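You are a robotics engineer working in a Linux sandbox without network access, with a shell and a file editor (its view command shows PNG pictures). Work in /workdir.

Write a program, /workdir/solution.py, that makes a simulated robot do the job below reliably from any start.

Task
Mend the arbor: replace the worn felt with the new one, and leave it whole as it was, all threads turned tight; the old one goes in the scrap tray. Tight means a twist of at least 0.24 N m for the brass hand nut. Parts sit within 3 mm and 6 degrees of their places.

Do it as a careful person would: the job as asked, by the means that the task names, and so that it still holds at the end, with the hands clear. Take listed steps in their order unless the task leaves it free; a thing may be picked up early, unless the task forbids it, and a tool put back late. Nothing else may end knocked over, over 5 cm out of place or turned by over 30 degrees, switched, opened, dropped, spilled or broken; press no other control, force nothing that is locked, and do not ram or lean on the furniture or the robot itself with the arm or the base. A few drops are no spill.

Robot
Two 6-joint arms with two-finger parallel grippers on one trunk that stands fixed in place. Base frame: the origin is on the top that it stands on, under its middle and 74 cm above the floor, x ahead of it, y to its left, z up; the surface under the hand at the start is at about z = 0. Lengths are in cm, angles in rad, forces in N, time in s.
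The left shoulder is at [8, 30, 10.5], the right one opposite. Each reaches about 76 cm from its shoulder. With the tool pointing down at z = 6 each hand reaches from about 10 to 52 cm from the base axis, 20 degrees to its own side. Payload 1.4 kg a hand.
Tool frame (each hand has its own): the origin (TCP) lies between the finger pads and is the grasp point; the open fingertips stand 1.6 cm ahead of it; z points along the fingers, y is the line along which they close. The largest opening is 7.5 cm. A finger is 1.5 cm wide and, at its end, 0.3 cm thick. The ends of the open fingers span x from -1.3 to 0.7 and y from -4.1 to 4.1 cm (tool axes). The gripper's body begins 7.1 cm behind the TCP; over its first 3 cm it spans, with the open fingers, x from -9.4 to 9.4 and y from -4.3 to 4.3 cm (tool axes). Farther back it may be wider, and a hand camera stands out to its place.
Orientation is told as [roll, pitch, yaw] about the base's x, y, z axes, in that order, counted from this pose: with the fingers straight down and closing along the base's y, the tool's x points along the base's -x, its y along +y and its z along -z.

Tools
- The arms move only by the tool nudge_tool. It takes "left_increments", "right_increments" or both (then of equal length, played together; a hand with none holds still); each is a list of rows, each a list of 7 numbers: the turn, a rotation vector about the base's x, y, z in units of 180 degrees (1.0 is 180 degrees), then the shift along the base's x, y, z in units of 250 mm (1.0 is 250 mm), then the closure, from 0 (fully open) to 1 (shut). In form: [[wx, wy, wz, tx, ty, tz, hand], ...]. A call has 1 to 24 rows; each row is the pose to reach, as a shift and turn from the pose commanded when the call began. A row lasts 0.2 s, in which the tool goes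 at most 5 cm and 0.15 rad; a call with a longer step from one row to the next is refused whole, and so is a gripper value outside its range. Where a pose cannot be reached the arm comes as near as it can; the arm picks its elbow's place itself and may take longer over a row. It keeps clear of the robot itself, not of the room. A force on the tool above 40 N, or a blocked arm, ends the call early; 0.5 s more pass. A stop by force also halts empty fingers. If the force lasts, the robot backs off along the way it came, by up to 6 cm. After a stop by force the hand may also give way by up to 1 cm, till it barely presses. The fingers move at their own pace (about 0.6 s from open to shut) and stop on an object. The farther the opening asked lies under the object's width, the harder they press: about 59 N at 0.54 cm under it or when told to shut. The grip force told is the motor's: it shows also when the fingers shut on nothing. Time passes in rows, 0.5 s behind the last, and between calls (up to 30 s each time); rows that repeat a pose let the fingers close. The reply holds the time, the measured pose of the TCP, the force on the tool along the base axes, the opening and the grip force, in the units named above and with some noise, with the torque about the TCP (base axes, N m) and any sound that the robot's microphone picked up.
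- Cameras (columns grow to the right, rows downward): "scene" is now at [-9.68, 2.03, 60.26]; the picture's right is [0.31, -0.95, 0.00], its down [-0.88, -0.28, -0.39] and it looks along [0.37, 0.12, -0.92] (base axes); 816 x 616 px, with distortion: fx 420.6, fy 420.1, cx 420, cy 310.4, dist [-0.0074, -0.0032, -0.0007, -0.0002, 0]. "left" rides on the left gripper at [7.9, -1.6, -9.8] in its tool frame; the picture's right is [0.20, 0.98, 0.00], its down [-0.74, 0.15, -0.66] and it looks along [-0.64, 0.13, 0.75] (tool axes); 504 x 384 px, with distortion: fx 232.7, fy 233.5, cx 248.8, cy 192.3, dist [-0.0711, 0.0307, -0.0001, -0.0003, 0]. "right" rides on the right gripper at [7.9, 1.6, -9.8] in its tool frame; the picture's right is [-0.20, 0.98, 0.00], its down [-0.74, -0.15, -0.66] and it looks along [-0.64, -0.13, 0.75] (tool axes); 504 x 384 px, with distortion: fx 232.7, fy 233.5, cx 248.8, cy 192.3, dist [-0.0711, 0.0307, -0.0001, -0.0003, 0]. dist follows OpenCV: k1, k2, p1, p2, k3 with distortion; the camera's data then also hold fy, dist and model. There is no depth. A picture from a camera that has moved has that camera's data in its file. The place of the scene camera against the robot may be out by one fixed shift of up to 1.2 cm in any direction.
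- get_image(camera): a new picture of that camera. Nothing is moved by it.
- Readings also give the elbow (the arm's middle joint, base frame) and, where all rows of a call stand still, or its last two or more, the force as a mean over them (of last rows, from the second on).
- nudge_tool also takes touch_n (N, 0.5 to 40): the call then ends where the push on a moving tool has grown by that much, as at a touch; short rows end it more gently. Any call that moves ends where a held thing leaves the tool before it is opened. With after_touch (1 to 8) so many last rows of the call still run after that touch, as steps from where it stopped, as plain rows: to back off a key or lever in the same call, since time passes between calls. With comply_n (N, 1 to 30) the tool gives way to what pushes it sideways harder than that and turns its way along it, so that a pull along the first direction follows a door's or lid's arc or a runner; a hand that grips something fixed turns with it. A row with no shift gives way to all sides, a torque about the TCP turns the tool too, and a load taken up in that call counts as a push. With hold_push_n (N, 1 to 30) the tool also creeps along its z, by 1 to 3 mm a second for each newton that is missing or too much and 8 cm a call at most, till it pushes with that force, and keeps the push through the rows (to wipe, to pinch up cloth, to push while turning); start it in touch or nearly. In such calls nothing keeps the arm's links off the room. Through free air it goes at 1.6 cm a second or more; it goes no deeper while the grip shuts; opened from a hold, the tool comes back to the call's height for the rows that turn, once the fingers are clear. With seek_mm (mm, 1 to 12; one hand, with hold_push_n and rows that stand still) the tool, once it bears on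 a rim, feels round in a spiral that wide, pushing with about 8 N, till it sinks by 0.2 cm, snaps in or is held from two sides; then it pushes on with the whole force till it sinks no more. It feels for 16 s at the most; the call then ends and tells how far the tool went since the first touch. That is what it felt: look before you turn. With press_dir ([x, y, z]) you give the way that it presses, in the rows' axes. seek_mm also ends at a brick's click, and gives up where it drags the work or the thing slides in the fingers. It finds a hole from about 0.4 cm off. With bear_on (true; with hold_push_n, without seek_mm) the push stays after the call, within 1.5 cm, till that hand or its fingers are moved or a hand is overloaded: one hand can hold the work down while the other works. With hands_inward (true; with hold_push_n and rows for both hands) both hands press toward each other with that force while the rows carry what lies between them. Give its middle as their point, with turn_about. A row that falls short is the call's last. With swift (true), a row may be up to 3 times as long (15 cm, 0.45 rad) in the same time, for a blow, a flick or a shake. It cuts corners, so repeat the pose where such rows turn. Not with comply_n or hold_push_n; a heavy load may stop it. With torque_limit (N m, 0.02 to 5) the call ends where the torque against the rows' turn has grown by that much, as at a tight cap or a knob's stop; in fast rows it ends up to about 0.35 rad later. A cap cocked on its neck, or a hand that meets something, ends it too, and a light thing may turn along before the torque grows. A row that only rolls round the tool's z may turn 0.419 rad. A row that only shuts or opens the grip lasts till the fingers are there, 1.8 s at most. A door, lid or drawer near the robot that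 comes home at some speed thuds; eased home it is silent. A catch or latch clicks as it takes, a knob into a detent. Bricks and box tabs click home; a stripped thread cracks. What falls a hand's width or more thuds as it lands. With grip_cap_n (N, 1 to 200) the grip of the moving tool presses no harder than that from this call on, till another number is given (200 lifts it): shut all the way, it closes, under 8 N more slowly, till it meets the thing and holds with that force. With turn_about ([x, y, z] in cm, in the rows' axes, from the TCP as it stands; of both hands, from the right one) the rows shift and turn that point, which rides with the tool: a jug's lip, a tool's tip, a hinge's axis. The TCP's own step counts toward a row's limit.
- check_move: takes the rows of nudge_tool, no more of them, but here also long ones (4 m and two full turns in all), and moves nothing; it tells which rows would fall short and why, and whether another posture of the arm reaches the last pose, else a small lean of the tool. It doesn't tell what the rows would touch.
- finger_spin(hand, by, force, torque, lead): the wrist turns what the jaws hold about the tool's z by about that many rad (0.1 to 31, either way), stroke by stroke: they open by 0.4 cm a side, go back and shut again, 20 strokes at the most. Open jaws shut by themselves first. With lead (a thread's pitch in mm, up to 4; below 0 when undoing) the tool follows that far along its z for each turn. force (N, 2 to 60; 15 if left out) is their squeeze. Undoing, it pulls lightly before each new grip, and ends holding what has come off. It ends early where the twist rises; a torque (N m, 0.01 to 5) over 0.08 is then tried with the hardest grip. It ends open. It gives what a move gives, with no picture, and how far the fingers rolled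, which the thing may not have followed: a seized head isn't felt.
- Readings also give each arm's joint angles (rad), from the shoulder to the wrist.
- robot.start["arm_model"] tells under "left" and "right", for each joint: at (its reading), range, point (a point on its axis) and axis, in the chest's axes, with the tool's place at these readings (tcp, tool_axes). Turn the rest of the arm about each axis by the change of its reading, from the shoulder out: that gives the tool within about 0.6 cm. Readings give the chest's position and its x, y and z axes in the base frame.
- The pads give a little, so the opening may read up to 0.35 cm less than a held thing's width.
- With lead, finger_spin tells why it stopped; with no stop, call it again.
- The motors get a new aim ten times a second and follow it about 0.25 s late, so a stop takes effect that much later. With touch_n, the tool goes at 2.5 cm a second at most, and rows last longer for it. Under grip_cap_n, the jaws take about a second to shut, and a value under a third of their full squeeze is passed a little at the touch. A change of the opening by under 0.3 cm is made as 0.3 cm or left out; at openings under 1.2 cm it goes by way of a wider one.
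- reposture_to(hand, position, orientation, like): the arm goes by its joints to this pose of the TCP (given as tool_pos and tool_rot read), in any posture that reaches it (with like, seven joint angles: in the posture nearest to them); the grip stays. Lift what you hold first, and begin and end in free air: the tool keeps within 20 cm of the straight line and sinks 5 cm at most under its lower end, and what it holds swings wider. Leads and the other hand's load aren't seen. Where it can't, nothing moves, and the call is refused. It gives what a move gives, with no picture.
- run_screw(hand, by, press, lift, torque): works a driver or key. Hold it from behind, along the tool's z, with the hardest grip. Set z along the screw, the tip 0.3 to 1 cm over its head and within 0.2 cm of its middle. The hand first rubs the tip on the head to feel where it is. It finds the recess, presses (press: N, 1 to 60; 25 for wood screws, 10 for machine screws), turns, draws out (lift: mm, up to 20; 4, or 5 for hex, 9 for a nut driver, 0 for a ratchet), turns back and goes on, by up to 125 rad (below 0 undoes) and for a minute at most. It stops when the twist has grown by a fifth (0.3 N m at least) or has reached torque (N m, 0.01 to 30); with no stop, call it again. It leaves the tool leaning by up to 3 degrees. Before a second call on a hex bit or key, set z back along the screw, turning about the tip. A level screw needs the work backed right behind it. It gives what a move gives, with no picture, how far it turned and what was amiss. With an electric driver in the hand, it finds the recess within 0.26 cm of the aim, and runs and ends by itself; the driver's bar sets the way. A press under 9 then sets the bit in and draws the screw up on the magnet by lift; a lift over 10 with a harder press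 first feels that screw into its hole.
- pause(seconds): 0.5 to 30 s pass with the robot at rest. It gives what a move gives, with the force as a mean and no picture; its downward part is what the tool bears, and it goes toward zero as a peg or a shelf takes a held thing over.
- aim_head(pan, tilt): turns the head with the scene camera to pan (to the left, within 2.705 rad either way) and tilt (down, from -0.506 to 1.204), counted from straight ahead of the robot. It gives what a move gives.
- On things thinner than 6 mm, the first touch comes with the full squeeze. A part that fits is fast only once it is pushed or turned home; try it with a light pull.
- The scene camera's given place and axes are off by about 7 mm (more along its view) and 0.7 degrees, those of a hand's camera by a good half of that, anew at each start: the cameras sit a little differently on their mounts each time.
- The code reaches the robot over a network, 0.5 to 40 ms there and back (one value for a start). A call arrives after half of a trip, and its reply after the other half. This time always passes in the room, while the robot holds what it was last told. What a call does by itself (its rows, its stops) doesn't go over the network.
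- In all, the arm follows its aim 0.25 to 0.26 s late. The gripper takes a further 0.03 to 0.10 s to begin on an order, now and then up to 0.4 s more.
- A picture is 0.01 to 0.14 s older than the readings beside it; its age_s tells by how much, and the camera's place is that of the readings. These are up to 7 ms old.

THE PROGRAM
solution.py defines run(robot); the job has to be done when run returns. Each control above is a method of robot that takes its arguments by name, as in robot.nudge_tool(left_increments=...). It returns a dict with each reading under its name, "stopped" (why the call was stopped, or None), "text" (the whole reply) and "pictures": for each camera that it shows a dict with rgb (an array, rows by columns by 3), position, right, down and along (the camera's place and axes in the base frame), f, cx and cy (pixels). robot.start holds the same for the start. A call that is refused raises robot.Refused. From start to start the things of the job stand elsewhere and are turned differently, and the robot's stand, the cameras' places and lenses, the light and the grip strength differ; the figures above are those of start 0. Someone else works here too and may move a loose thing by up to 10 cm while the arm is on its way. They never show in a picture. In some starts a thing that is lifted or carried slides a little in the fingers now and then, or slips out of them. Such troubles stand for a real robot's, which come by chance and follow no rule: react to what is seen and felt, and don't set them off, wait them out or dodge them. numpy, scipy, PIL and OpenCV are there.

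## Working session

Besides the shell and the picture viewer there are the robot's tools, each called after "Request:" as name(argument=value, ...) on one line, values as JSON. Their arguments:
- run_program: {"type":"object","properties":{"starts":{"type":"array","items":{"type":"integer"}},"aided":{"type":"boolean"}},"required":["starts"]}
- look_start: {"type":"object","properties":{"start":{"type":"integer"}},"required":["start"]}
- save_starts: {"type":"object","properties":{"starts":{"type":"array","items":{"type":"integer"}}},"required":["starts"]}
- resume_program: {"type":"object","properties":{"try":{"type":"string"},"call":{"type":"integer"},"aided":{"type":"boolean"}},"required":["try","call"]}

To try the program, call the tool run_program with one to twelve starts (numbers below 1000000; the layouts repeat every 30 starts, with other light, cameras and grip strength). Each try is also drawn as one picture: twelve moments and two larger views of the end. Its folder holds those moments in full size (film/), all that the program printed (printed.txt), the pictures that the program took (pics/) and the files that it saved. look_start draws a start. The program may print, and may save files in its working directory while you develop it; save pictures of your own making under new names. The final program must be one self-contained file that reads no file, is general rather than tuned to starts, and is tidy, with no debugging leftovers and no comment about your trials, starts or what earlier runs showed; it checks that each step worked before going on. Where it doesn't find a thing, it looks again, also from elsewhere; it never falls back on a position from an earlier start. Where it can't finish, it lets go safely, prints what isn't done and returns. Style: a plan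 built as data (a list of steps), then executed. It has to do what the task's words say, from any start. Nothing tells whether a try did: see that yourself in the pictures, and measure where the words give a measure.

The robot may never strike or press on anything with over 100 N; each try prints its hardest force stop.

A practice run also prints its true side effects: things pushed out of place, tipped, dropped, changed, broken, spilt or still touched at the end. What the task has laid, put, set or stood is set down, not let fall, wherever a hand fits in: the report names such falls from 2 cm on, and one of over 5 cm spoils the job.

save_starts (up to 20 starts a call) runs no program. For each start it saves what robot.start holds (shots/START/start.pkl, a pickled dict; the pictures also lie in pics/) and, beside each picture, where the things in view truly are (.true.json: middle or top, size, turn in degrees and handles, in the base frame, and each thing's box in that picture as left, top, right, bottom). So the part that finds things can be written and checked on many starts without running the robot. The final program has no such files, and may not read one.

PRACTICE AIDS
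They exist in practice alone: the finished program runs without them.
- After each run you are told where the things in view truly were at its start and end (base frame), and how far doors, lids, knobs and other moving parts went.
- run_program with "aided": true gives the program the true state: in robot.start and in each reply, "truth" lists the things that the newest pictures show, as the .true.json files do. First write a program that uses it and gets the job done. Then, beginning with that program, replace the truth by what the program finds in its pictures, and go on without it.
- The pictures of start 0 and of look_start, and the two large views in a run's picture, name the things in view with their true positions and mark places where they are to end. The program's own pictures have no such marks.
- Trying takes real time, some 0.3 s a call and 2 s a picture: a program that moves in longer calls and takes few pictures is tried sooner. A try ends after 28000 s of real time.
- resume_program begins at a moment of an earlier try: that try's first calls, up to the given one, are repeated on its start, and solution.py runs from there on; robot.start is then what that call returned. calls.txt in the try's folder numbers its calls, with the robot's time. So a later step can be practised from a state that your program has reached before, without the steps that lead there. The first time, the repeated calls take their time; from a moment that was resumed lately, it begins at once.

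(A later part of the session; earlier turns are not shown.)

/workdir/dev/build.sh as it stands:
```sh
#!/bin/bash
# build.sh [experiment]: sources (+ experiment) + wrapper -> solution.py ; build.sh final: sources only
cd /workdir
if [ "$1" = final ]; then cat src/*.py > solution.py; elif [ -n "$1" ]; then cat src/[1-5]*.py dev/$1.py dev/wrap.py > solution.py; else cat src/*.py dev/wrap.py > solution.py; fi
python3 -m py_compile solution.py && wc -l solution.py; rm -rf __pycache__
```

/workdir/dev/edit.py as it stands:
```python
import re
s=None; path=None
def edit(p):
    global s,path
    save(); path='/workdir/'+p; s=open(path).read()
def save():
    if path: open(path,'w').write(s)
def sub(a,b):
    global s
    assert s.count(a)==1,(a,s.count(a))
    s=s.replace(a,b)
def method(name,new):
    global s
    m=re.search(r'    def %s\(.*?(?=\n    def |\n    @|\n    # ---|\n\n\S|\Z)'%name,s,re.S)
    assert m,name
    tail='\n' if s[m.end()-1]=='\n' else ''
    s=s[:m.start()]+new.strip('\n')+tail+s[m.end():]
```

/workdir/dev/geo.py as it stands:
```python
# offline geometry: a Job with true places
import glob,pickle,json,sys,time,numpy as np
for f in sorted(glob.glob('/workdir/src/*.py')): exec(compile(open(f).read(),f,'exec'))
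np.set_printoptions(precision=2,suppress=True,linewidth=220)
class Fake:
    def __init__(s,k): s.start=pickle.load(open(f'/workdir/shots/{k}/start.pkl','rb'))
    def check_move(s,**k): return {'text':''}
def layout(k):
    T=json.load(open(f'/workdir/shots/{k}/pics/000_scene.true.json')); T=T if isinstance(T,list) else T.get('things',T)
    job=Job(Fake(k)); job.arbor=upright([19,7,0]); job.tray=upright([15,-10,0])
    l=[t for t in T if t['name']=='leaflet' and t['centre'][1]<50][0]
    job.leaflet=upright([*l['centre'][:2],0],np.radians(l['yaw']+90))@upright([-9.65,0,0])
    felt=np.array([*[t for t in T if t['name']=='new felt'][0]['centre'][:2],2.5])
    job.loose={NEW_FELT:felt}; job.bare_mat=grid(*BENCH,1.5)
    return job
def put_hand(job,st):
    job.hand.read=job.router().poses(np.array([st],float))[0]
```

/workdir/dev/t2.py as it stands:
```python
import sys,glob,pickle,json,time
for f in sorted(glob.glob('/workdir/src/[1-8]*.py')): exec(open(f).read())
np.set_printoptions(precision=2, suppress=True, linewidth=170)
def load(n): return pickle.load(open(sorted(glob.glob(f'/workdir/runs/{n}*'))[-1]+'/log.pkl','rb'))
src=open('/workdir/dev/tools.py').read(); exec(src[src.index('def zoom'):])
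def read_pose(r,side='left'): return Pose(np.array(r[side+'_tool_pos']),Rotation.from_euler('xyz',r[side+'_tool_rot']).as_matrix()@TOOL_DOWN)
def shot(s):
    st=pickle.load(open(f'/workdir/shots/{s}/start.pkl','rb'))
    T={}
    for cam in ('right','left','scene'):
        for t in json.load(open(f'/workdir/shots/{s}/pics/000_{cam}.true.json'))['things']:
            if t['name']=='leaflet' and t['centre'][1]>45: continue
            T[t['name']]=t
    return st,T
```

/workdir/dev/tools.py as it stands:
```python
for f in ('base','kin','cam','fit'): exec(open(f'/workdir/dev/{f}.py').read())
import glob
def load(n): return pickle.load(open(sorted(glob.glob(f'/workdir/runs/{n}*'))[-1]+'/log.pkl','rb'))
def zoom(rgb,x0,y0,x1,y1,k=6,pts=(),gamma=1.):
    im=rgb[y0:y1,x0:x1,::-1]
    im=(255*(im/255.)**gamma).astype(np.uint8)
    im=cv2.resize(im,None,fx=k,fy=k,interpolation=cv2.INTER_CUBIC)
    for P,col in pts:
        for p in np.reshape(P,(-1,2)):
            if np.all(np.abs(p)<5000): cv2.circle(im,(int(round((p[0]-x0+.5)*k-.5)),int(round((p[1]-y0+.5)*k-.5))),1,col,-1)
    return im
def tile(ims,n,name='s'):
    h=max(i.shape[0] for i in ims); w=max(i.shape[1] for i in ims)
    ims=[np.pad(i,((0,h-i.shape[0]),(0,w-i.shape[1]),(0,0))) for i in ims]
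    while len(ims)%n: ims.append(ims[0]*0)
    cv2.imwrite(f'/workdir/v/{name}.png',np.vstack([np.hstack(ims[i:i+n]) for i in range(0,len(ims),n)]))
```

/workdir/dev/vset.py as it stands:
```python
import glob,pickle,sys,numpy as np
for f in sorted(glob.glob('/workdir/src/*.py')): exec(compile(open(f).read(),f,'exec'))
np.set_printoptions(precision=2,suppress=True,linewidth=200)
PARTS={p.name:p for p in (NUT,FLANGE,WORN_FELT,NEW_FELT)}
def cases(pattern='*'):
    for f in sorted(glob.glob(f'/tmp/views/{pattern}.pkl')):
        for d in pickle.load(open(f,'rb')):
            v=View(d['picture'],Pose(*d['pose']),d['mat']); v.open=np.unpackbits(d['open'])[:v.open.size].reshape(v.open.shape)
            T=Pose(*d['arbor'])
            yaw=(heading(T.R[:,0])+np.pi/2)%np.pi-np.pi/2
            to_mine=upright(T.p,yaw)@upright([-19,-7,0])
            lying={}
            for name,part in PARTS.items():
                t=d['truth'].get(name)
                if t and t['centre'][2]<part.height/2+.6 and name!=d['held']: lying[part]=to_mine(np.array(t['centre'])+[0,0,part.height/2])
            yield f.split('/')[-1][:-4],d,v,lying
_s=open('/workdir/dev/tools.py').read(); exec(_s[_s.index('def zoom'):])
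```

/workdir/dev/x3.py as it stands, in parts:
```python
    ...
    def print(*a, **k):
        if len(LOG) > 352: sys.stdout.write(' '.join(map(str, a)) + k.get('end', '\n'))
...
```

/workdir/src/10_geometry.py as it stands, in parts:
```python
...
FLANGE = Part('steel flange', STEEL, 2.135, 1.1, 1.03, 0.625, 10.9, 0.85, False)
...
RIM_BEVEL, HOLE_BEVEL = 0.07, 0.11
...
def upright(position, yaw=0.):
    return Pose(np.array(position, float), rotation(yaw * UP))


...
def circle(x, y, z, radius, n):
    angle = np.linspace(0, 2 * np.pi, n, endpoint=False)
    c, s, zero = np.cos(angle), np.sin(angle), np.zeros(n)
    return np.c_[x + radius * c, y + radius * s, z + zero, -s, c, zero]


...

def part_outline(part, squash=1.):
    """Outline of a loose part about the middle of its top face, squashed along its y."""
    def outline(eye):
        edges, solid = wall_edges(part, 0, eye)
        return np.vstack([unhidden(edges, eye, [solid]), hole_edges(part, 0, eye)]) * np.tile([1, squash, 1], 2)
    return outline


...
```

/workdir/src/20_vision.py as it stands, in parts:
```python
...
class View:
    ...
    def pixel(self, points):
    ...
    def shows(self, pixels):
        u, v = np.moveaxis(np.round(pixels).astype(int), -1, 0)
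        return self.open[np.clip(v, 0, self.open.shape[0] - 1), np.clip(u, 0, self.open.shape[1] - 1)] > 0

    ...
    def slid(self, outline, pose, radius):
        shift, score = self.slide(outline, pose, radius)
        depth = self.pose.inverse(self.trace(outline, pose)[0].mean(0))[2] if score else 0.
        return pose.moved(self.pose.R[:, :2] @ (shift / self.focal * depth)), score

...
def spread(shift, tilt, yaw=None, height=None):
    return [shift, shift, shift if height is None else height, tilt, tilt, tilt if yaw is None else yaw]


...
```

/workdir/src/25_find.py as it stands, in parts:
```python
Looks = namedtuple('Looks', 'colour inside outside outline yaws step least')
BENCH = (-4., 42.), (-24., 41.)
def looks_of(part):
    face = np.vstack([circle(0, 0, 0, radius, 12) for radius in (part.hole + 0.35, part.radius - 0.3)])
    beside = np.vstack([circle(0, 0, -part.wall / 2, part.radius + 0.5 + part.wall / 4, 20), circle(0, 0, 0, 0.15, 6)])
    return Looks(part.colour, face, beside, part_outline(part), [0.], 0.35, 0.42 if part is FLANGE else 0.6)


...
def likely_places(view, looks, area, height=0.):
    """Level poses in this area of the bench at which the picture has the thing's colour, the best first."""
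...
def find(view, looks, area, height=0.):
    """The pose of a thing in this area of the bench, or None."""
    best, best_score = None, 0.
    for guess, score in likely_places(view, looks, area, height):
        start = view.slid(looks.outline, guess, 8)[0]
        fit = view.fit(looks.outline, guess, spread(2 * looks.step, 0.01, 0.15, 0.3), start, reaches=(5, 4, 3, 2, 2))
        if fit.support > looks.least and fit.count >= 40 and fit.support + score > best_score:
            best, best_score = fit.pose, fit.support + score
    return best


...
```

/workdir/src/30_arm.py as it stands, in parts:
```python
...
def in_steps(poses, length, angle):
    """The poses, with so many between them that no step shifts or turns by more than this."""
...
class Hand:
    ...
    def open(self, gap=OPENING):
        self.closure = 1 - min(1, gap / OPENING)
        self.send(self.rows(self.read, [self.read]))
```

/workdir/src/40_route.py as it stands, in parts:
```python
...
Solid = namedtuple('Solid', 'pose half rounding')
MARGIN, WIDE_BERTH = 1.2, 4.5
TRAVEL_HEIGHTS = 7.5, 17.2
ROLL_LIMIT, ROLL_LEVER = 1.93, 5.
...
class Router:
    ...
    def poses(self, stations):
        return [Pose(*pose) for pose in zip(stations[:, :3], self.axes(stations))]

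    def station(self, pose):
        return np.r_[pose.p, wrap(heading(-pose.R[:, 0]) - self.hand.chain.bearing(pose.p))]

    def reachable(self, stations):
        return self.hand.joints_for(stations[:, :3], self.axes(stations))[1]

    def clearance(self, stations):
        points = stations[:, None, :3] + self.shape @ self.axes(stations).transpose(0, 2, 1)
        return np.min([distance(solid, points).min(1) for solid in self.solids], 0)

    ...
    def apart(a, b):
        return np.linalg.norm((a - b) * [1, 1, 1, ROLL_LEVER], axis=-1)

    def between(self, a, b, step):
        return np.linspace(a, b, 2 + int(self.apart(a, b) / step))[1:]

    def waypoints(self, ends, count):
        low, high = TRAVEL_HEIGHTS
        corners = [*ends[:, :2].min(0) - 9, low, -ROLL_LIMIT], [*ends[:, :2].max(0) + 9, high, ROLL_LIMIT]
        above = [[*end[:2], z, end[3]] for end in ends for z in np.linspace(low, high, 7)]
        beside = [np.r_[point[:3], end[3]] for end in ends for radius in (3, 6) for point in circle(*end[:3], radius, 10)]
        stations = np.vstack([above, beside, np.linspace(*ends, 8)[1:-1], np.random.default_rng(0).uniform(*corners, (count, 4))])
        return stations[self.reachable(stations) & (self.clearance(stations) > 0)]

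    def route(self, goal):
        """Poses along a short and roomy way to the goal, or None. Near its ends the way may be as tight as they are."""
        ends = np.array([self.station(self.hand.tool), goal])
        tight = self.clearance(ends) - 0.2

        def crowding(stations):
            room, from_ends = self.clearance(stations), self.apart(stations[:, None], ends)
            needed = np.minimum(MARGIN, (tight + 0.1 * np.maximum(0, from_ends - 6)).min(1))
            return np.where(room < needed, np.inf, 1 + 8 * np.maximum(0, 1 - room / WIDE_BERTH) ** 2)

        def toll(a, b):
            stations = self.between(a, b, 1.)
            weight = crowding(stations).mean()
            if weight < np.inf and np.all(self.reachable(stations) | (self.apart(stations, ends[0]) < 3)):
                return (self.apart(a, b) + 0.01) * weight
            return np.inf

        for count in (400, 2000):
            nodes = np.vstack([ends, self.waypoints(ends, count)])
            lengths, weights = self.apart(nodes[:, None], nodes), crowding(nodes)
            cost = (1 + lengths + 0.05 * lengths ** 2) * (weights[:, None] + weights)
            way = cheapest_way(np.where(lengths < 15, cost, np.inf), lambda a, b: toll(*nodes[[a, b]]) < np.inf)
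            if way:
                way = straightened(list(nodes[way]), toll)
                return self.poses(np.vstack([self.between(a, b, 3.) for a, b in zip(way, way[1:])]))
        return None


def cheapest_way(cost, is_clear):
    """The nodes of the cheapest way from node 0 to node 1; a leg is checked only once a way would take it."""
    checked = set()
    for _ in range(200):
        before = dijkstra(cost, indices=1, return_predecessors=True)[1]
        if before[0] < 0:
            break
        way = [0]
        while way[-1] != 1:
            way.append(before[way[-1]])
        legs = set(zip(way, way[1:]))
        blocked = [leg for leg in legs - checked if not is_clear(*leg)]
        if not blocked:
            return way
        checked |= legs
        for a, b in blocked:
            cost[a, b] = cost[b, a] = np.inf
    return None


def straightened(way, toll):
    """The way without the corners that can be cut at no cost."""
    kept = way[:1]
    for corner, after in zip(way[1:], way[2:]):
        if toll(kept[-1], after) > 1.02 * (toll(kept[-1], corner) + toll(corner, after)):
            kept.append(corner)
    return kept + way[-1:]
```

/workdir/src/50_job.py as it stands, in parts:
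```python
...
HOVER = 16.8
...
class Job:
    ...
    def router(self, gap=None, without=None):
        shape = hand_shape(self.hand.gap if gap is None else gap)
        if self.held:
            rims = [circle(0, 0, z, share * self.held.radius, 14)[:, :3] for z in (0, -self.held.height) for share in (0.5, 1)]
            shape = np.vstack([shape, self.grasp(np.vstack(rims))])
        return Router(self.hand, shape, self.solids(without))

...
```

```bash
cd /workdir; sed -i 's/1 + 8 \* np.maximum(0, 1 - room \/ WIDE_BERTH) \*\* 2/1 + 40 * np.maximum(0, 1 - room \/ WIDE_BERTH) ** 4/' src/40_route.py; cat > /tmp/g2.py <<'E'
exec(open('/workdir/dev/geo.py').read())
for k in map(int,sys.argv[1:]):
    job=layout(k); R=job.router(); way=R.route(np.array([17,10.5,HOVER,0.]))
    st=np.array([R.station(p) for p in in_steps([job.hand.tool]+way,3.1,.35)]); print(k,R.clearance(st).round(1))
E
python3 /tmp/g2.py 4 5 9 14 16 17 18 19 21 23 28; (python3 /tmp/g.py $(seq 0 2 29) > /tmp/g0 2>&1 & python3 /tmp/g.py $(seq 1 2 29) > /tmp/g1 2>&1; wait); sort -n /tmp/g0 /tmp/g1 | sed 's/cal:.*low/low/' | paste - -
```

```text
4 [0.9 2.4 4.  4.6 5.3 3.9 4.4 5.8 5.4 5.5 5.6 5.4 4.  3.6 3.9 3.  2.8]
5 [-0.1  1.2  2.5  3.9  4.1  4.1  3.5  3.8  2.9  3.1  3.9  3.   2.7]
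9 [-0.6  0.8  2.1  2.7  3.4  3.6  4.   4.   4.2  3.2  3.1  3.9  3.   2.7]
14 [0.1 2.6 2.2 2.5 2.8 1.8 1.7 1.6 2.3 3.4 3.7 3.8 2.5 2.8 4.4 4.8 3.6 2.7 2.7]
16 [-0.4  1.9  4.9  5.3  5.4  5.5  3.9  3.3  3.9  3.   2.7]
17 [4.8 4.3 4.3 4.3 2.6 1.4 3.7 2.9 3.3 3.7 3.5 3.8 4.2 3.7 3.9 3.  2.7]
18 [-0.6  2.2  5.   5.3  5.4  5.5  3.9  3.3  3.9  3.   2.7]
19 [4.4 3.8 4.4 5.2 6.1 4.8 3.4 2.6 3.8 3.9 2.8 1.8 3.7 3.1 3.4 4.  4.3 3.3 2.7]
21 [0.3 1.7 2.9 2.4 2.1 2.2 2.8 3.5 2.3 2.  3.1 2.9 3.6 5.7 5.  3.5 2.9 3.9 3.  2.7]
23 [-0.9  0.4  2.   3.7  5.1  6.6  6.1  4.8  4.9  4.9  3.6  3.   3.9  3.   2.7]
28 [-0.3  1.1  2.5  3.3  3.6  3.6  2.   4.7  4.2  3.4  3.7  3.9  4.2  4.6  4.3  3.7  3.9  3.   2.7]
0 low 2.8 r0.9 z2.3 felt:2.9/1.1/3.3 L40 0s back:4.1/1.3/1.4 L23 0s	1 low 2.4 r0.8 z2.3 felt:2.9/2.3/2.4 L40 0s back:2.8/1.2/1.4 L22 0s
2 low 2.6 r0.6 z2.3 felt:2.9/2.9/3.4 L34 0s back:3.9/1.4/1.4 L20 0s	3 low 0.6 r-1.9 z2.3 felt:2.9/1.8/3.2 L29 0s back:3.6/1.2/1.4 L24 0s
4 low 3.4 r0.6 z2.3 felt:2.9/2.7/3.4 L40 0s back:3.4/1.3/1.4 L22 0s	5 low 2.9 r0.8 z2.3 felt:2.9/2.8/3.4 L44 0s back:5.3/1.2/1.4 L27 0s
6 low 2.9 r-1.1 z2.3 felt:2.9/2.9/3.4 L42 0s back:5.9/1.2/1.4 L25 0s	7 low 1.9 r0.9 z2.3 felt:2.9/2.9/3.4 L19 0s back:3.4/1.4/1.4 L17 0s
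8 low 2.2 r-1.9 z2.3 felt:2.9/1.8/3.4 L31 0s back:3.7/1.2/1.4 L25 0s	9 low 2.4 r-0.7 z2.3 felt:2.9/2.1/3.4 L41 0s back:4.2/1.4/1.4 L21 0s
10 low 2.7 r0.5 z2.3 felt:2.9/2.7/2.7 L49 0s back:2.7/1.3/1.4 L25 0s	11 low 2.5 r1.6 z2.3 felt:2.9/2.9/3.1 L38 0s back:3.1/1.4/1.4 L20 0s
12 low 2.4 r0.8 z2.3 felt:2.9/2.9/3.0 L16 0s back:2.7/1.4/1.4 L18 0s	13 low 0.8 r-1.2 z2.3 felt:2.9/2.1/2.4 L26 0s back:2.4/1.3/1.4 L22 0s
14 low 2.7 r-1.4 z2.3 felt:2.9/1.2/3.0 L34 0s back:3.6/1.4/1.4 L20 0s	15 low 2.9 r0.0 z2.3 felt:2.9/2.9/2.9 L40 0s back:2.9/1.3/1.4 L30 0s
16 low 2.7 r0.5 z2.3 felt:2.9/2.7/2.7 L40 0s back:2.7/1.4/1.4 L23 0s	17 low 3.2 r0.5 z2.3 felt:2.9/1.8/3.2 L55 0s back:3.2/1.2/1.4 L31 0s
18 low 2.5 r0.8 z2.3 felt:2.9/2.5/3.4 L37 0s back:4.1/1.4/1.4 L20 0s	19 low 0.8 r1.9 z2.3 felt:2.9/1.9/1.9 L37 0s back:2.4/1.4/1.4 L24 0s
20 low 1.1 r-1.0 z2.3 felt:2.9/1.3/2.6 L34 0s back:2.6/1.3/1.4 L22 0s	21 low 0.7 r-0.9 z2.3 felt:2.9/2.2/2.2 L32 0s back:2.1/1.4/1.4 L24 0s
22 low 2.7 r-0.9 z2.3 felt:2.9/1.6/3.0 L43 0s back:3.0/1.2/1.4 L34 0s	23 low 2.7 r0.5 z2.3 felt:2.9/2.7/2.7 L41 0s back:2.7/1.3/1.4 L22 0s
24 low 2.2 r-1.9 z2.3 felt:2.9/2.9/3.4 L40 0s back:3.9/1.4/1.4 L25 0s	25 low 1.9 r0.7 z2.3 felt:2.9/1.5/1.9 L42 0s back:1.9/1.2/1.4 L24 0s
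26 low 3.5 r0.7 z2.3 felt:2.9/2.9/3.4 L42 0s back:3.5/1.2/1.4 L22 0s	27 low 2.6 r-1.9 z2.3 felt:2.9/1.3/3.4 L33 0s back:3.5/1.3/1.4 L23 0s
28 low 2.7 r1.8 z2.3 felt:2.9/1.8/2.7 L38 0s back:3.5/1.2/1.4 L24 0s	29 low 2.1 r-1.9 z2.3 felt:2.9/1.2/3.1 L32 0s back:3.1/1.3/1.4 L23 0s
```

```bash
cd /workdir; cat > /tmp/ed.py <<'E'
exec(open('/workdir/dev/edit.py').read())
edit('src/40_route.py')
sub("MARGIN, WIDE_BERTH = 1.2, 4.5\n","WIDE_BERTH = 4.5\nSEARCHES = (2.4, 500), (1.8, 1500), (1., 2000)  # margins, with the numbers of waypoints\n")
i=s.index("    def route(self, goal):"); j=s.index("def cheapest_way")
s=s[:i]+'''    def route(self, goal):
        """Poses along a short and roomy way to the goal, or None."""
        ends = np.array([self.station(self.hand.tool), goal])
        way = next(filter(None, (self.search(ends, *search) for search in SEARCHES)), None)
        return way and self.poses(np.vstack([self.between(a, b, 3.) for a, b in zip(way, way[1:])]))

    def search(self, ends, margin, count):
        """Stations from one end to the other. Near the ends the way may be as tight as they are."""
        tight = self.clearance(ends) - 0.2

        def crowding(stations):
            room, from_ends = self.clearance(stations), self.apart(stations[:, None], ends)
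            needed = np.minimum(margin, (tight + 0.15 * np.maximum(0, from_ends - 6)).min(1))
            return np.where(room < needed, np.inf, 1 + 40 * np.maximum(0, 1 - room / WIDE_BERTH) ** 4)

        def toll(a, b):
            stations = self.between(a, b, 1.)
            weight = crowding(stations).mean()
            if weight < np.inf and np.all(self.reachable(stations) | (self.apart(stations, ends[0]) < 3)):
                return self.apart(a, b) * weight
            return np.inf

        nodes = np.vstack([ends, self.waypoints(ends, count)])
        lengths, weights = self.apart(nodes[:, None], nodes), crowding(nodes)
        cost = np.where(lengths < 15, (1 + lengths + 0.05 * lengths ** 2) * (weights[:, None] + weights), np.inf)
        way = cheapest_way(cost, lambda a, b: toll(*nodes[[a, b]]) < np.inf)
        return way and straightened(list(nodes[way]), toll)


'''+s[j:]
sub("        return stations[self.reachable(stations) & (self.clearance(stations) > 0)]","        stations = stations[self.clearance(stations) > 0]\n        return stations[self.reachable(stations)]")
save()
E
python3 /tmp/ed.py; python3 /tmp/g2.py 4 5 9 14 17 19 21 23 28; (python3 /tmp/g.py $(seq 0 2 29) > /tmp/g0 2>&1 & python3 /tmp/g.py $(seq 1 2 29) > /tmp/g1 2>&1; wait); sort -n /tmp/g0 /tmp/g1 | sed 's/cal:.*low/low/' | paste - -
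```

```text
4 [0.9 2.4 4.  4.6 5.3 3.  2.7 4.6 5.2 4.  3.8 4.3 3.1 3.2 3.9 3.  2.8]
5 [-0.1  1.2  2.5  3.9  4.1  4.1  3.5  3.8  2.9  3.1  3.9  3.   2.7]
9 [-0.6  0.8  2.1  2.7  3.4  3.6  4.   4.   4.2  3.2  3.1  3.9  3.   2.7]
14 [0.1 2.3 1.3 1.9 2.7 2.4 2.1 2.3 3.  3.1 3.5 2.2 2.3 3.4 2.9 2.6 3.2 3.9 4.6 3.7 3.8 4.2 5.1 4.1 3.3 2.7]
17 [4.8 5.  5.8 6.7 6.6 3.6 2.6 3.7 2.9 3.3 3.7 3.5 3.8 4.2 3.7 3.9 3.  2.7]
19 [4.4 3.6 3.6 3.9 4.4 3.5 3.  2.8 3.  3.4 3.2 3.2 3.2 3.6 3.8 3.9 3.9 3.  2.7]
21 [0.3 1.7 2.9 2.4 2.1 2.2 2.8 3.5 2.3 2.  3.1 2.9 3.6 5.7 5.  3.5 2.9 3.9 3.  2.7]
23 [-0.9  0.4  2.   3.7  5.1  6.6  6.1  4.8  4.9  4.9  3.6  3.   3.9  3.   2.7]
28 [-0.3  1.1  2.5  3.2  4.1  4.1  2.4  2.6  4.7  4.2  3.4  3.7  3.9  4.2  4.6  4.3  3.7  3.9  3.   2.7]
0 low 2.8 r0.9 z2.3 felt:2.9/2.6/3.3 L43 0s back:4.1/1.3/1.4 L23 0s	1 low 2.4 r0.8 z2.3 felt:2.9/2.4/2.4 L44 0s back:2.8/1.2/1.4 L22 0s
2 low 2.6 r0.6 z2.3 felt:2.9/2.9/3.4 L34 0s back:3.9/1.4/1.4 L22 0s	3 low 0.6 r-1.9 z2.3 felt:2.9/2.7/3.2 L37 0s back:3.6/1.2/1.4 L24 0s
4 low 3.4 r0.6 z2.3 felt:2.9/2.7/3.4 L40 0s back:3.4/1.3/1.4 L22 0s	5 low 2.9 r0.8 z2.3 felt:2.9/2.8/3.4 L44 0s back:5.3/1.2/1.4 L27 0s
6 low 2.9 r-1.1 z2.3 felt:2.9/2.9/3.4 L42 0s back:5.9/1.2/1.4 L26 0s	7 low 1.9 r0.9 z2.3 felt:2.9/2.9/3.4 L19 0s back:3.4/1.4/1.4 L17 0s
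8 low 2.2 r-1.9 z2.3 felt:2.9/2.6/3.4 L36 0s back:3.7/1.2/1.4 L25 0s	9 low 2.4 r-0.7 z2.3 felt:2.9/2.5/3.4 L40 0s back:4.2/1.4/1.4 L21 0s
10 low 2.7 r0.5 z2.3 felt:2.9/2.7/2.7 L49 0s back:2.7/1.3/1.4 L25 0s	11 low 2.5 r1.6 z2.3 felt:2.9/2.9/3.1 L38 0s back:3.1/1.4/1.4 L20 0s
12 low 2.4 r0.8 z2.3 felt:2.9/2.9/3.0 L16 0s back:2.7/1.4/1.4 L18 0s	13 low 0.8 r-1.2 z2.3 felt:2.9/2.4/2.4 L31 0s back:2.4/1.4/1.4 L21 0s
14 low 2.7 r-1.4 z2.3 felt:2.9/2.7/3.0 L38 0s back:3.6/1.4/1.4 L20 0s	15 low 2.9 r0.0 z2.3 felt:2.9/2.9/2.9 L40 0s back:2.9/1.3/1.4 L30 0s
16 low 2.7 r0.5 z2.3 felt:2.9/2.7/2.7 L40 0s back:2.7/1.4/1.4 L23 0s	17 low 3.2 r0.5 z2.3 felt:2.9/2.4/3.2 L56 0s back:3.2/1.2/1.4 L31 0s
18 low 2.5 r0.8 z2.3 felt:2.9/2.5/3.4 L37 0s back:4.1/1.4/1.4 L20 0s	19 low 0.8 r1.9 z2.3 felt:2.9/1.9/1.9 L38 0s back:2.4/1.4/1.4 L24 0s
20 low 1.1 r-1.0 z2.3 felt:2.9/2.6/2.6 L35 0s back:2.6/1.4/1.4 L21 0s	21 low 0.7 r-0.9 z2.3 felt:2.9/2.2/2.2 L35 0s back:2.1/1.4/1.4 L24 0s
22 low 2.7 r-0.9 z2.3 felt:2.9/2.6/3.0 L58 1s back:3.0/1.2/1.4 L34 0s	23 low 2.7 r0.5 z2.3 felt:2.9/2.7/2.7 L41 0s back:2.7/1.3/1.4 L22 0s
24 low 2.2 r-1.9 z2.3 felt:2.9/2.8/3.4 L40 0s back:3.9/1.4/1.4 L24 0s	25 low 1.9 r0.7 z2.3 felt:2.9/1.9/1.9 L45 0s back:1.9/1.2/1.4 L24 0s
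26 low 3.5 r0.7 z2.3 felt:2.9/2.9/3.4 L42 0s back:3.5/1.2/1.4 L22 0s	27 low 2.6 r-1.9 z2.3 felt:2.9/2.8/3.4 L36 0s back:3.5/1.3/1.4 L22 0s
28 low 2.7 r1.8 z2.3 felt:2.9/2.7/2.7 L40 0s back:3.5/1.2/1.4 L24 0s	29 low 2.1 r-1.9 z2.3 felt:2.9/2.6/3.1 L35 0s back:3.1/1.4/1.4 L24 1s
```

```bash
cd /workdir; cat > /tmp/b2.py <<'E'
exec(open('/workdir/dev/vset.py').read())
import collections
S=collections.Counter(); k=0
for run_,d,v,lying in cases(sys.argv[1]):
    k+=1
    if d['cam']=='left' and k%3: continue
    for part in PARTS.values():
        f=find(v,looks_of(part),BENCH,part.height); top=lying.get(part)
        vis=top is not None and v.shows(v.pixel(upright(top)(circle(0,0,0,part.radius+.3,16)[:,:3]))).mean()>.9
        if f is None:
            if vis: print('miss',run_,d['n'],d['cam'],part.name,top); S['miss']+=1
            else: S['none']+=1
        elif top is not None and np.linalg.norm((f.p-top)[:2])<1.3: S['hit']+=1
        elif part.name in d['loose'] and np.linalg.norm((f.p-d['loose'][part.name])[:2])<1.5: S['hit']+=1
        else: print('FALSE',run_,d['n'],d['cam'],part.name,f.p,top,d['held']); S['false']+=1
print(S)
E
(python3 /tmp/b2.py '027*' > /tmp/g0 2>&1 & python3 /tmp/b2.py '036*' > /tmp/g1 2>&1; wait); cat /tmp/g0 /tmp/g1; cat /tmp/f40.py
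```

```text
FALSE 027_start0 201 left steel flange [ 9.81 -9.85  1.28] None None
FALSE 027_start3 9 left steel flange [  3.5  -21.47   0.95] None None
FALSE 027_start4 96 left steel flange [ 10.31 -12.07   1.24] None None
FALSE 027_start8 133 left steel flange [-2.94 -7.72  1.37] [ 0.86 15.6   1.15] None
FALSE 027_start9 105 left steel flange [ 1.69 -3.44  1.1 ] None None
FALSE 027_start9 204 left steel flange [ 10.36 -14.13   1.16] None None
Counter({'none': 664, 'hit': 138, 'false': 6})
FALSE 036_start11 104 left steel flange [ 2.16 -4.16  1.16] None None
FALSE 036_start14 15 left steel flange [-4.55  2.27  1.25] None None
FALSE 036_start14 107 left steel flange [ 35.28 -18.4    0.98] None steel flange
FALSE 036_start14 181 left steel flange [ 35.56 -18.6    0.93] None steel flange
FALSE 036_start14 198 left steel flange [-4.1  21.47  1.28] None None
FALSE 036_start14 341 left steel flange [ 35.12 -18.3    1.11] None None
FALSE 036_start18 9 left steel flange [4.32 0.14 1.15] None None
FALSE 036_start2 9 left steel flange [  4.05 -21.6    1.04] None None
FALSE 036_start6 101 left steel flange [ 1.04 -4.51  1.13] None None
FALSE 036_start6 293 left steel flange [ 38.1  -16.28   1.2 ] None None
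Counter({'none': 865, 'hit': 205, 'false': 10})
exec(open('/workdir/dev/t2.py').read())
stack={part: part.seat + part.height for part in (WORN_FELT, FLANGE, NUT)}
_fit=View.fit; F=[]
def fit(self,*a,**k):
    r=_fit(self,*a,**k); F.append(r.support); return r
View.fit=fit
for s in range(int(sys.argv[1]),40,2):
    st,T=shot(s)
    class R: start=st; get_image=lambda self,camera: st; Refused=Exception
    j=Job(R()); F.clear()
    v=j.overview(); out=[]
    for looks in (arbor_looks(stack), TRAY_LOOKS, LEAFLET_LOOKS):
        F.clear(); p=find(v,looks,BENCH); out.append('%.2f%s'%(max(F) if F else 0,'' if p else '!'))
    try: j.survey()
    except Exception as e: print(s,out,e); continue
    off=j.arbor.p-[19,7,0]
    e=j.loose.get(NEW_FELT); 
    print(s,out,'tray',(j.tray.p-off-[15,-10,0])[:2].round(1),'felt',None if e is None else (e-off-T['new felt']['centre'])[:2].round(1), '%.2f'%max(F[-2:]))
```

```bash
cd /workdir; cat > /tmp/ed.py <<'E'
exec(open('/workdir/dev/edit.py').read())
edit('src/25_find.py')
sub("part_outline(part), [0.], 0.35, 0.42 if part is FLANGE else 0.6)","outline, [0.], 0.35, 0.62)")
sub("""    return Looks(part.colour, face""","""    outline = face_outline(part) if part is FLANGE else part_outline(part)  # polished steel mirrors the mat
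    return Looks(part.colour, face""")
edit('src/10_geometry.py')
sub("""def part_outline(part, squash=1.):""","""def face_outline(part):
    return lambda eye: np.vstack([circle(0, 0, -RIM_BEVEL, part.radius, 56), circle(0, 0, -HOLE_BEVEL, part.hole + 0.03, 28)])


def part_outline(part, squash=1.):""")
save()
E
python3 /tmp/ed.py; cat > /tmp/b3.py <<'E'
exec(open('/workdir/dev/vset.py').read())
T=[];F=[];part=FLANGE; L=looks_of(part)
for run_,d,v,lying in cases(sys.argv[1]):
    top=lying.get(part); 
    for g,score in likely_places(v,L,BENCH,part.height):
        fit=v.fit(L.outline,g,spread(.7,.01,.15,.3),v.slid(L.outline,g,8)[0],reaches=(5,4,3,2,2))
        true=(top is not None and np.linalg.norm((fit.pose.p-top)[:2])<1.3) or (part.name in d['loose'] and np.linalg.norm((fit.pose.p-d['loose'][part.name])[:2])<1.5)
        if fit.count>=40: (T if true else F).append((round(fit.support,2),round(float(score),2),fit.count,round(fit.pose.p[2],2),d['cam'][0]))
print('true',len(T),sorted(T)[:14]); print(np.percentile([t[3] for t in T],[0,10,50,90,100])); print('false',len(F),sorted(F)[-8:])
E
(python3 /tmp/b3.py '027*' > /tmp/g0 2>&1 & python3 /tmp/b3.py '036*' > /tmp/g1 2>&1; wait); cat /tmp/g0 /tmp/g1;  (python3 /tmp/f40.py 0 > /tmp/g0 2>&1 & python3 /tmp/f40.py 1 > /tmp/g1 2>&1; wait); sort -n /tmp/g0 /tmp/g1 | tr -d "'" | paste - -
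```

```text
true 71 [(0.75, 0.95, 84, np.float64(1.18), 'l'), (0.75, 0.97, 84, np.float64(1.35), 'l'), (0.77, 0.81, 84, np.float64(1.27), 'l'), (0.77, 0.96, 84, np.float64(1.3), 'l'), (0.8, 0.84, 84, np.float64(1.24), 'l'), (0.8, 1.0, 50, np.float64(0.99), 'l'), (0.81, 0.73, 84, np.float64(1.35), 'l'), (0.85, 0.99, 67, np.float64(0.99), 'l'), (0.86, 1.0, 44, np.float64(1.01), 'l'), (0.87, 0.99, 67, np.float64(0.97), 'l'), (0.88, 0.87, 84, np.float64(0.76), 'l'), (0.88, 0.89, 84, np.float64(0.93), 'l'), (0.88, 0.96, 84, np.float64(0.8), 'l'), (0.89, 0.93, 84, np.float64(1.08), 'l')]
[0.69 0.78 0.97 1.27 1.59]
false 1416 [(0.48, 0.46, 42, np.float64(1.24), 'l'), (0.48, 0.7, 52, np.float64(0.95), 'l'), (0.51, 0.58, 47, np.float64(1.16), 'l'), (0.52, 0.38, 44, np.float64(0.67), 'l'), (0.52, 0.47, 48, np.float64(1.14), 'l'), (0.54, 0.45, 41, np.float64(1.24), 'l'), (0.58, 0.48, 43, np.float64(1.31), 'l'), (0.64, 0.47, 44, np.float64(1.22), 'l')]
true 79 [(0.26, 0.49, 46, np.float64(0.99), 'l'), (0.43, 0.46, 84, np.float64(1.11), 's'), (0.44, 0.44, 84, np.float64(1.11), 's'), (0.45, 0.44, 84, np.float64(1.1), 's'), (0.48, 0.39, 84, np.float64(0.94), 's'), (0.49, 0.41, 84, np.float64(1.09), 's'), (0.7, 0.67, 84, np.float64(1.05), 'l'), (0.73, 0.69, 84, np.float64(1.06), 'l'), (0.73, 0.73, 84, np.float64(1.05), 'l'), (0.75, 0.69, 84, np.float64(1.07), 'l'), (0.75, 0.77, 84, np.float64(1.18), 'l'), (0.76, 0.7, 84, np.float64(1.07), 'l'), (0.77, 0.73, 84, np.float64(1.08), 'l'), (0.77, 0.78, 84, np.float64(1.15), 'l')]
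[0.59 0.81 0.93 1.11 1.21]
false 1895 [(0.45, 0.43, 40, np.float64(0.8), 'l'), (0.45, 0.53, 44, np.float64(0.73), 'l'), (0.47, 0.42, 51, np.float64(1.31), 'l'), (0.47, 0.45, 45, np.float64(0.76), 'l'), (0.5, 0.54, 54, np.float64(1.3), 'l'), (0.51, 0.48, 53, np.float64(1.11), 'l'), (0.59, 0.5, 49, np.float64(1.33), 'l'), (0.6, 0.4, 45, np.float64(1.32), 'l')]
0 [0.86, 0.75, 0.68] tray [0.2 0.1] felt [0.  0.1] 0.96	1 [0.82, 0.97, 0.74] tray [-0.3  0.4] felt [-0.3 -0.3] 0.92
2 [0.89, 0.81, 0.70] tray [0.2 0. ] felt [0.1 0.1] 0.98	3 [0.81, 0.75, 0.56] tray [0.3 0.2] felt [-0.1 -0. ] 0.91
4 [0.81, 0.75, 0.77] tray [0.1 0.3] felt [-0.2 -0.2] 0.96	5 [0.86, 0.75, 0.71] tray [0.1 0.1] felt [0.1 0.1] 0.97
6 [0.83, 0.75, 0.74] tray [0.  0.2] felt [ 0.1 -0.1] 0.92	7 [0.85, 0.97, 0.72] tray [-0.3  0.3] felt [-0.3  0.1] 0.90
8 [0.79, 0.80, 0.68] tray [0.1 0. ] felt [0.  0.1] 0.90	9 [0.83, 0.91, 0.74] tray [0.1 0.2] felt [-0.2 -0.2] 0.94
10 [0.84, 0.98, 0.72] tray [-0.3  0.2] felt [-0.  0.] 0.92	11 [0.82, 1.00, 0.76] tray [-0.3  0.3] felt [-0.2 -0.2] 0.89
12 [0.83, 1.00, 0.75] tray [-0.1  0.2] felt [-0.2  0.1] 0.95	13 [0.86, 0.75, 0.76] tray [0.1 0.2] felt [-0.1  0. ] 0.92
14 [0.87, 0.75, 0.68] tray [0.1 0.1] felt [-0. -0.] 0.91	15 [0.84, 0.75, 0.81] tray [0.2 0.3] felt [-0.1 -0.2] 0.93
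16 [0.86, 0.99, 0.64] tray [-0.2  0.2] felt [-0.2 -0.2] 0.97	17 [0.80, 0.75, 0.72] tray [0.2 0.2] felt [-0.2 -0.1] 0.90
18 [0.85, 0.75, 0.84] tray [0.1 0.3] felt [-0.  -0.1] 0.93	19 [0.83, 0.75, 0.78] tray [-0.   0.2] felt [-0.   0.1] 0.82
20 [0.84, 0.95, 0.62] tray [ 0.3 -0.4] felt [0.2 0.3] 0.33	21 [0.84, 1.00, 0.73] tray [ 0.6 -0.6] felt [0.1 0. ] 0.35
22 [0.85, 1.00, 0.69] tray [ 0.3 -0. ] felt [-0.1  0. ] 0.36	23 [0.84, 0.99, 0.81] tray [-0.4  0.4] felt [-0.4 -0.4] 0.32
24 [0.83, 1.00, 0.82] tray [-0.1  0.1] felt [-0.3 -0. ] 0.97	25 [0.83, 0.99, 0.78] tray [-0.3  0.3] felt [-0.2 -0.1] 0.89
26 [0.83, 0.75, 0.70] tray [0.2 0.2] felt [ 0. -0.] 0.96	27 [0.85, 0.78, 0.75] tray [0.  0.1] felt [0. 0.] 0.94
28 [0.85, 0.94, 0.69] tray [0. 0.] felt [0.3 0.1] 0.94	29 [0.86, 0.75, 0.74] tray [0.2 0.2] felt [-0. -0.] 0.93
30 [0.84, 0.96, 0.72] tray [-0.4  0.4] felt [-0.1 -0.3] 0.93	31 [0.89, 0.98, 0.58] tray [-0.2  0.1] felt [0.4 0.2] 0.97
32 [0.88, 0.77, 0.80] tray [ 0.1 -0.1] felt [0.4 0. ] 0.98	33 [0.77, 1.00, 0.79] tray [-0.2  0.3] felt [ 0. -0.] 0.91
34 [0.86, 1.00, 0.81] tray [-0.   0.1] felt [-0.  0.] 0.94	35 [0.85, 0.75, 0.69] tray [0.  0.2] felt [ 0.1 -0.1] 0.98
36 [0.80, 0.97, 0.62] tray [-0.2  0.2] felt [-0.2 -0.1] 0.94	37 [0.82, 0.75, 0.66] tray [ 0.5 -0. ] felt [0.4 0.1] 0.31
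38 [0.80, 1.00, 0.70] tray [-0.2  0.4] felt [-0.3 -0.2] 0.83	39 [0.82, 0.97, 0.68] tray [-0.   0.3] felt [-0.5 -0.3] 0.93
```

```bash
cd /workdir; sed -i 's/best, best_score = None, 0\./best, best_score = None, 2 * looks.least/; s/outline, \[0.\], 0.35, 0.62)/outline, [0.], 0.35, 0.6)/' src/25_find.py; (python3 /tmp/f40.py 0 > /tmp/g0 2>&1 & python3 /tmp/f40.py 1 > /tmp/g1 2>&1; wait); cat /tmp/g0 /tmp/g1 | grep -c 'felt \['; grep -h '!\|None' /tmp/g0 /tmp/g1;  (python3 /tmp/b2.py '027*' > /tmp/g0 2>&1 & python3 /tmp/b2.py '036*' > /tmp/g1 2>&1; wait); cat /tmp/g0 /tmp/g1; dev/build.sh
```

```text
40
miss 027_start8 133 left steel flange [ 0.86 15.6   1.15]
Counter({'none': 672, 'hit': 135, 'miss': 1})
miss 036_start2 118 scene steel flange [28.88 -1.36  1.15]
miss 036_start2 170 scene steel flange [28.88 -1.36  1.15]
miss 036_start2 179 scene steel flange [28.88 -1.36  1.15]
miss 036_start2 188 scene steel flange [28.88 -1.36  1.15]
miss 036_start2 197 scene steel flange [28.88 -1.36  1.15]
miss 036_start2 206 scene steel flange [28.88 -1.36  1.15]
Counter({'none': 875, 'hit': 199, 'miss': 6})
1498 solution.py
```

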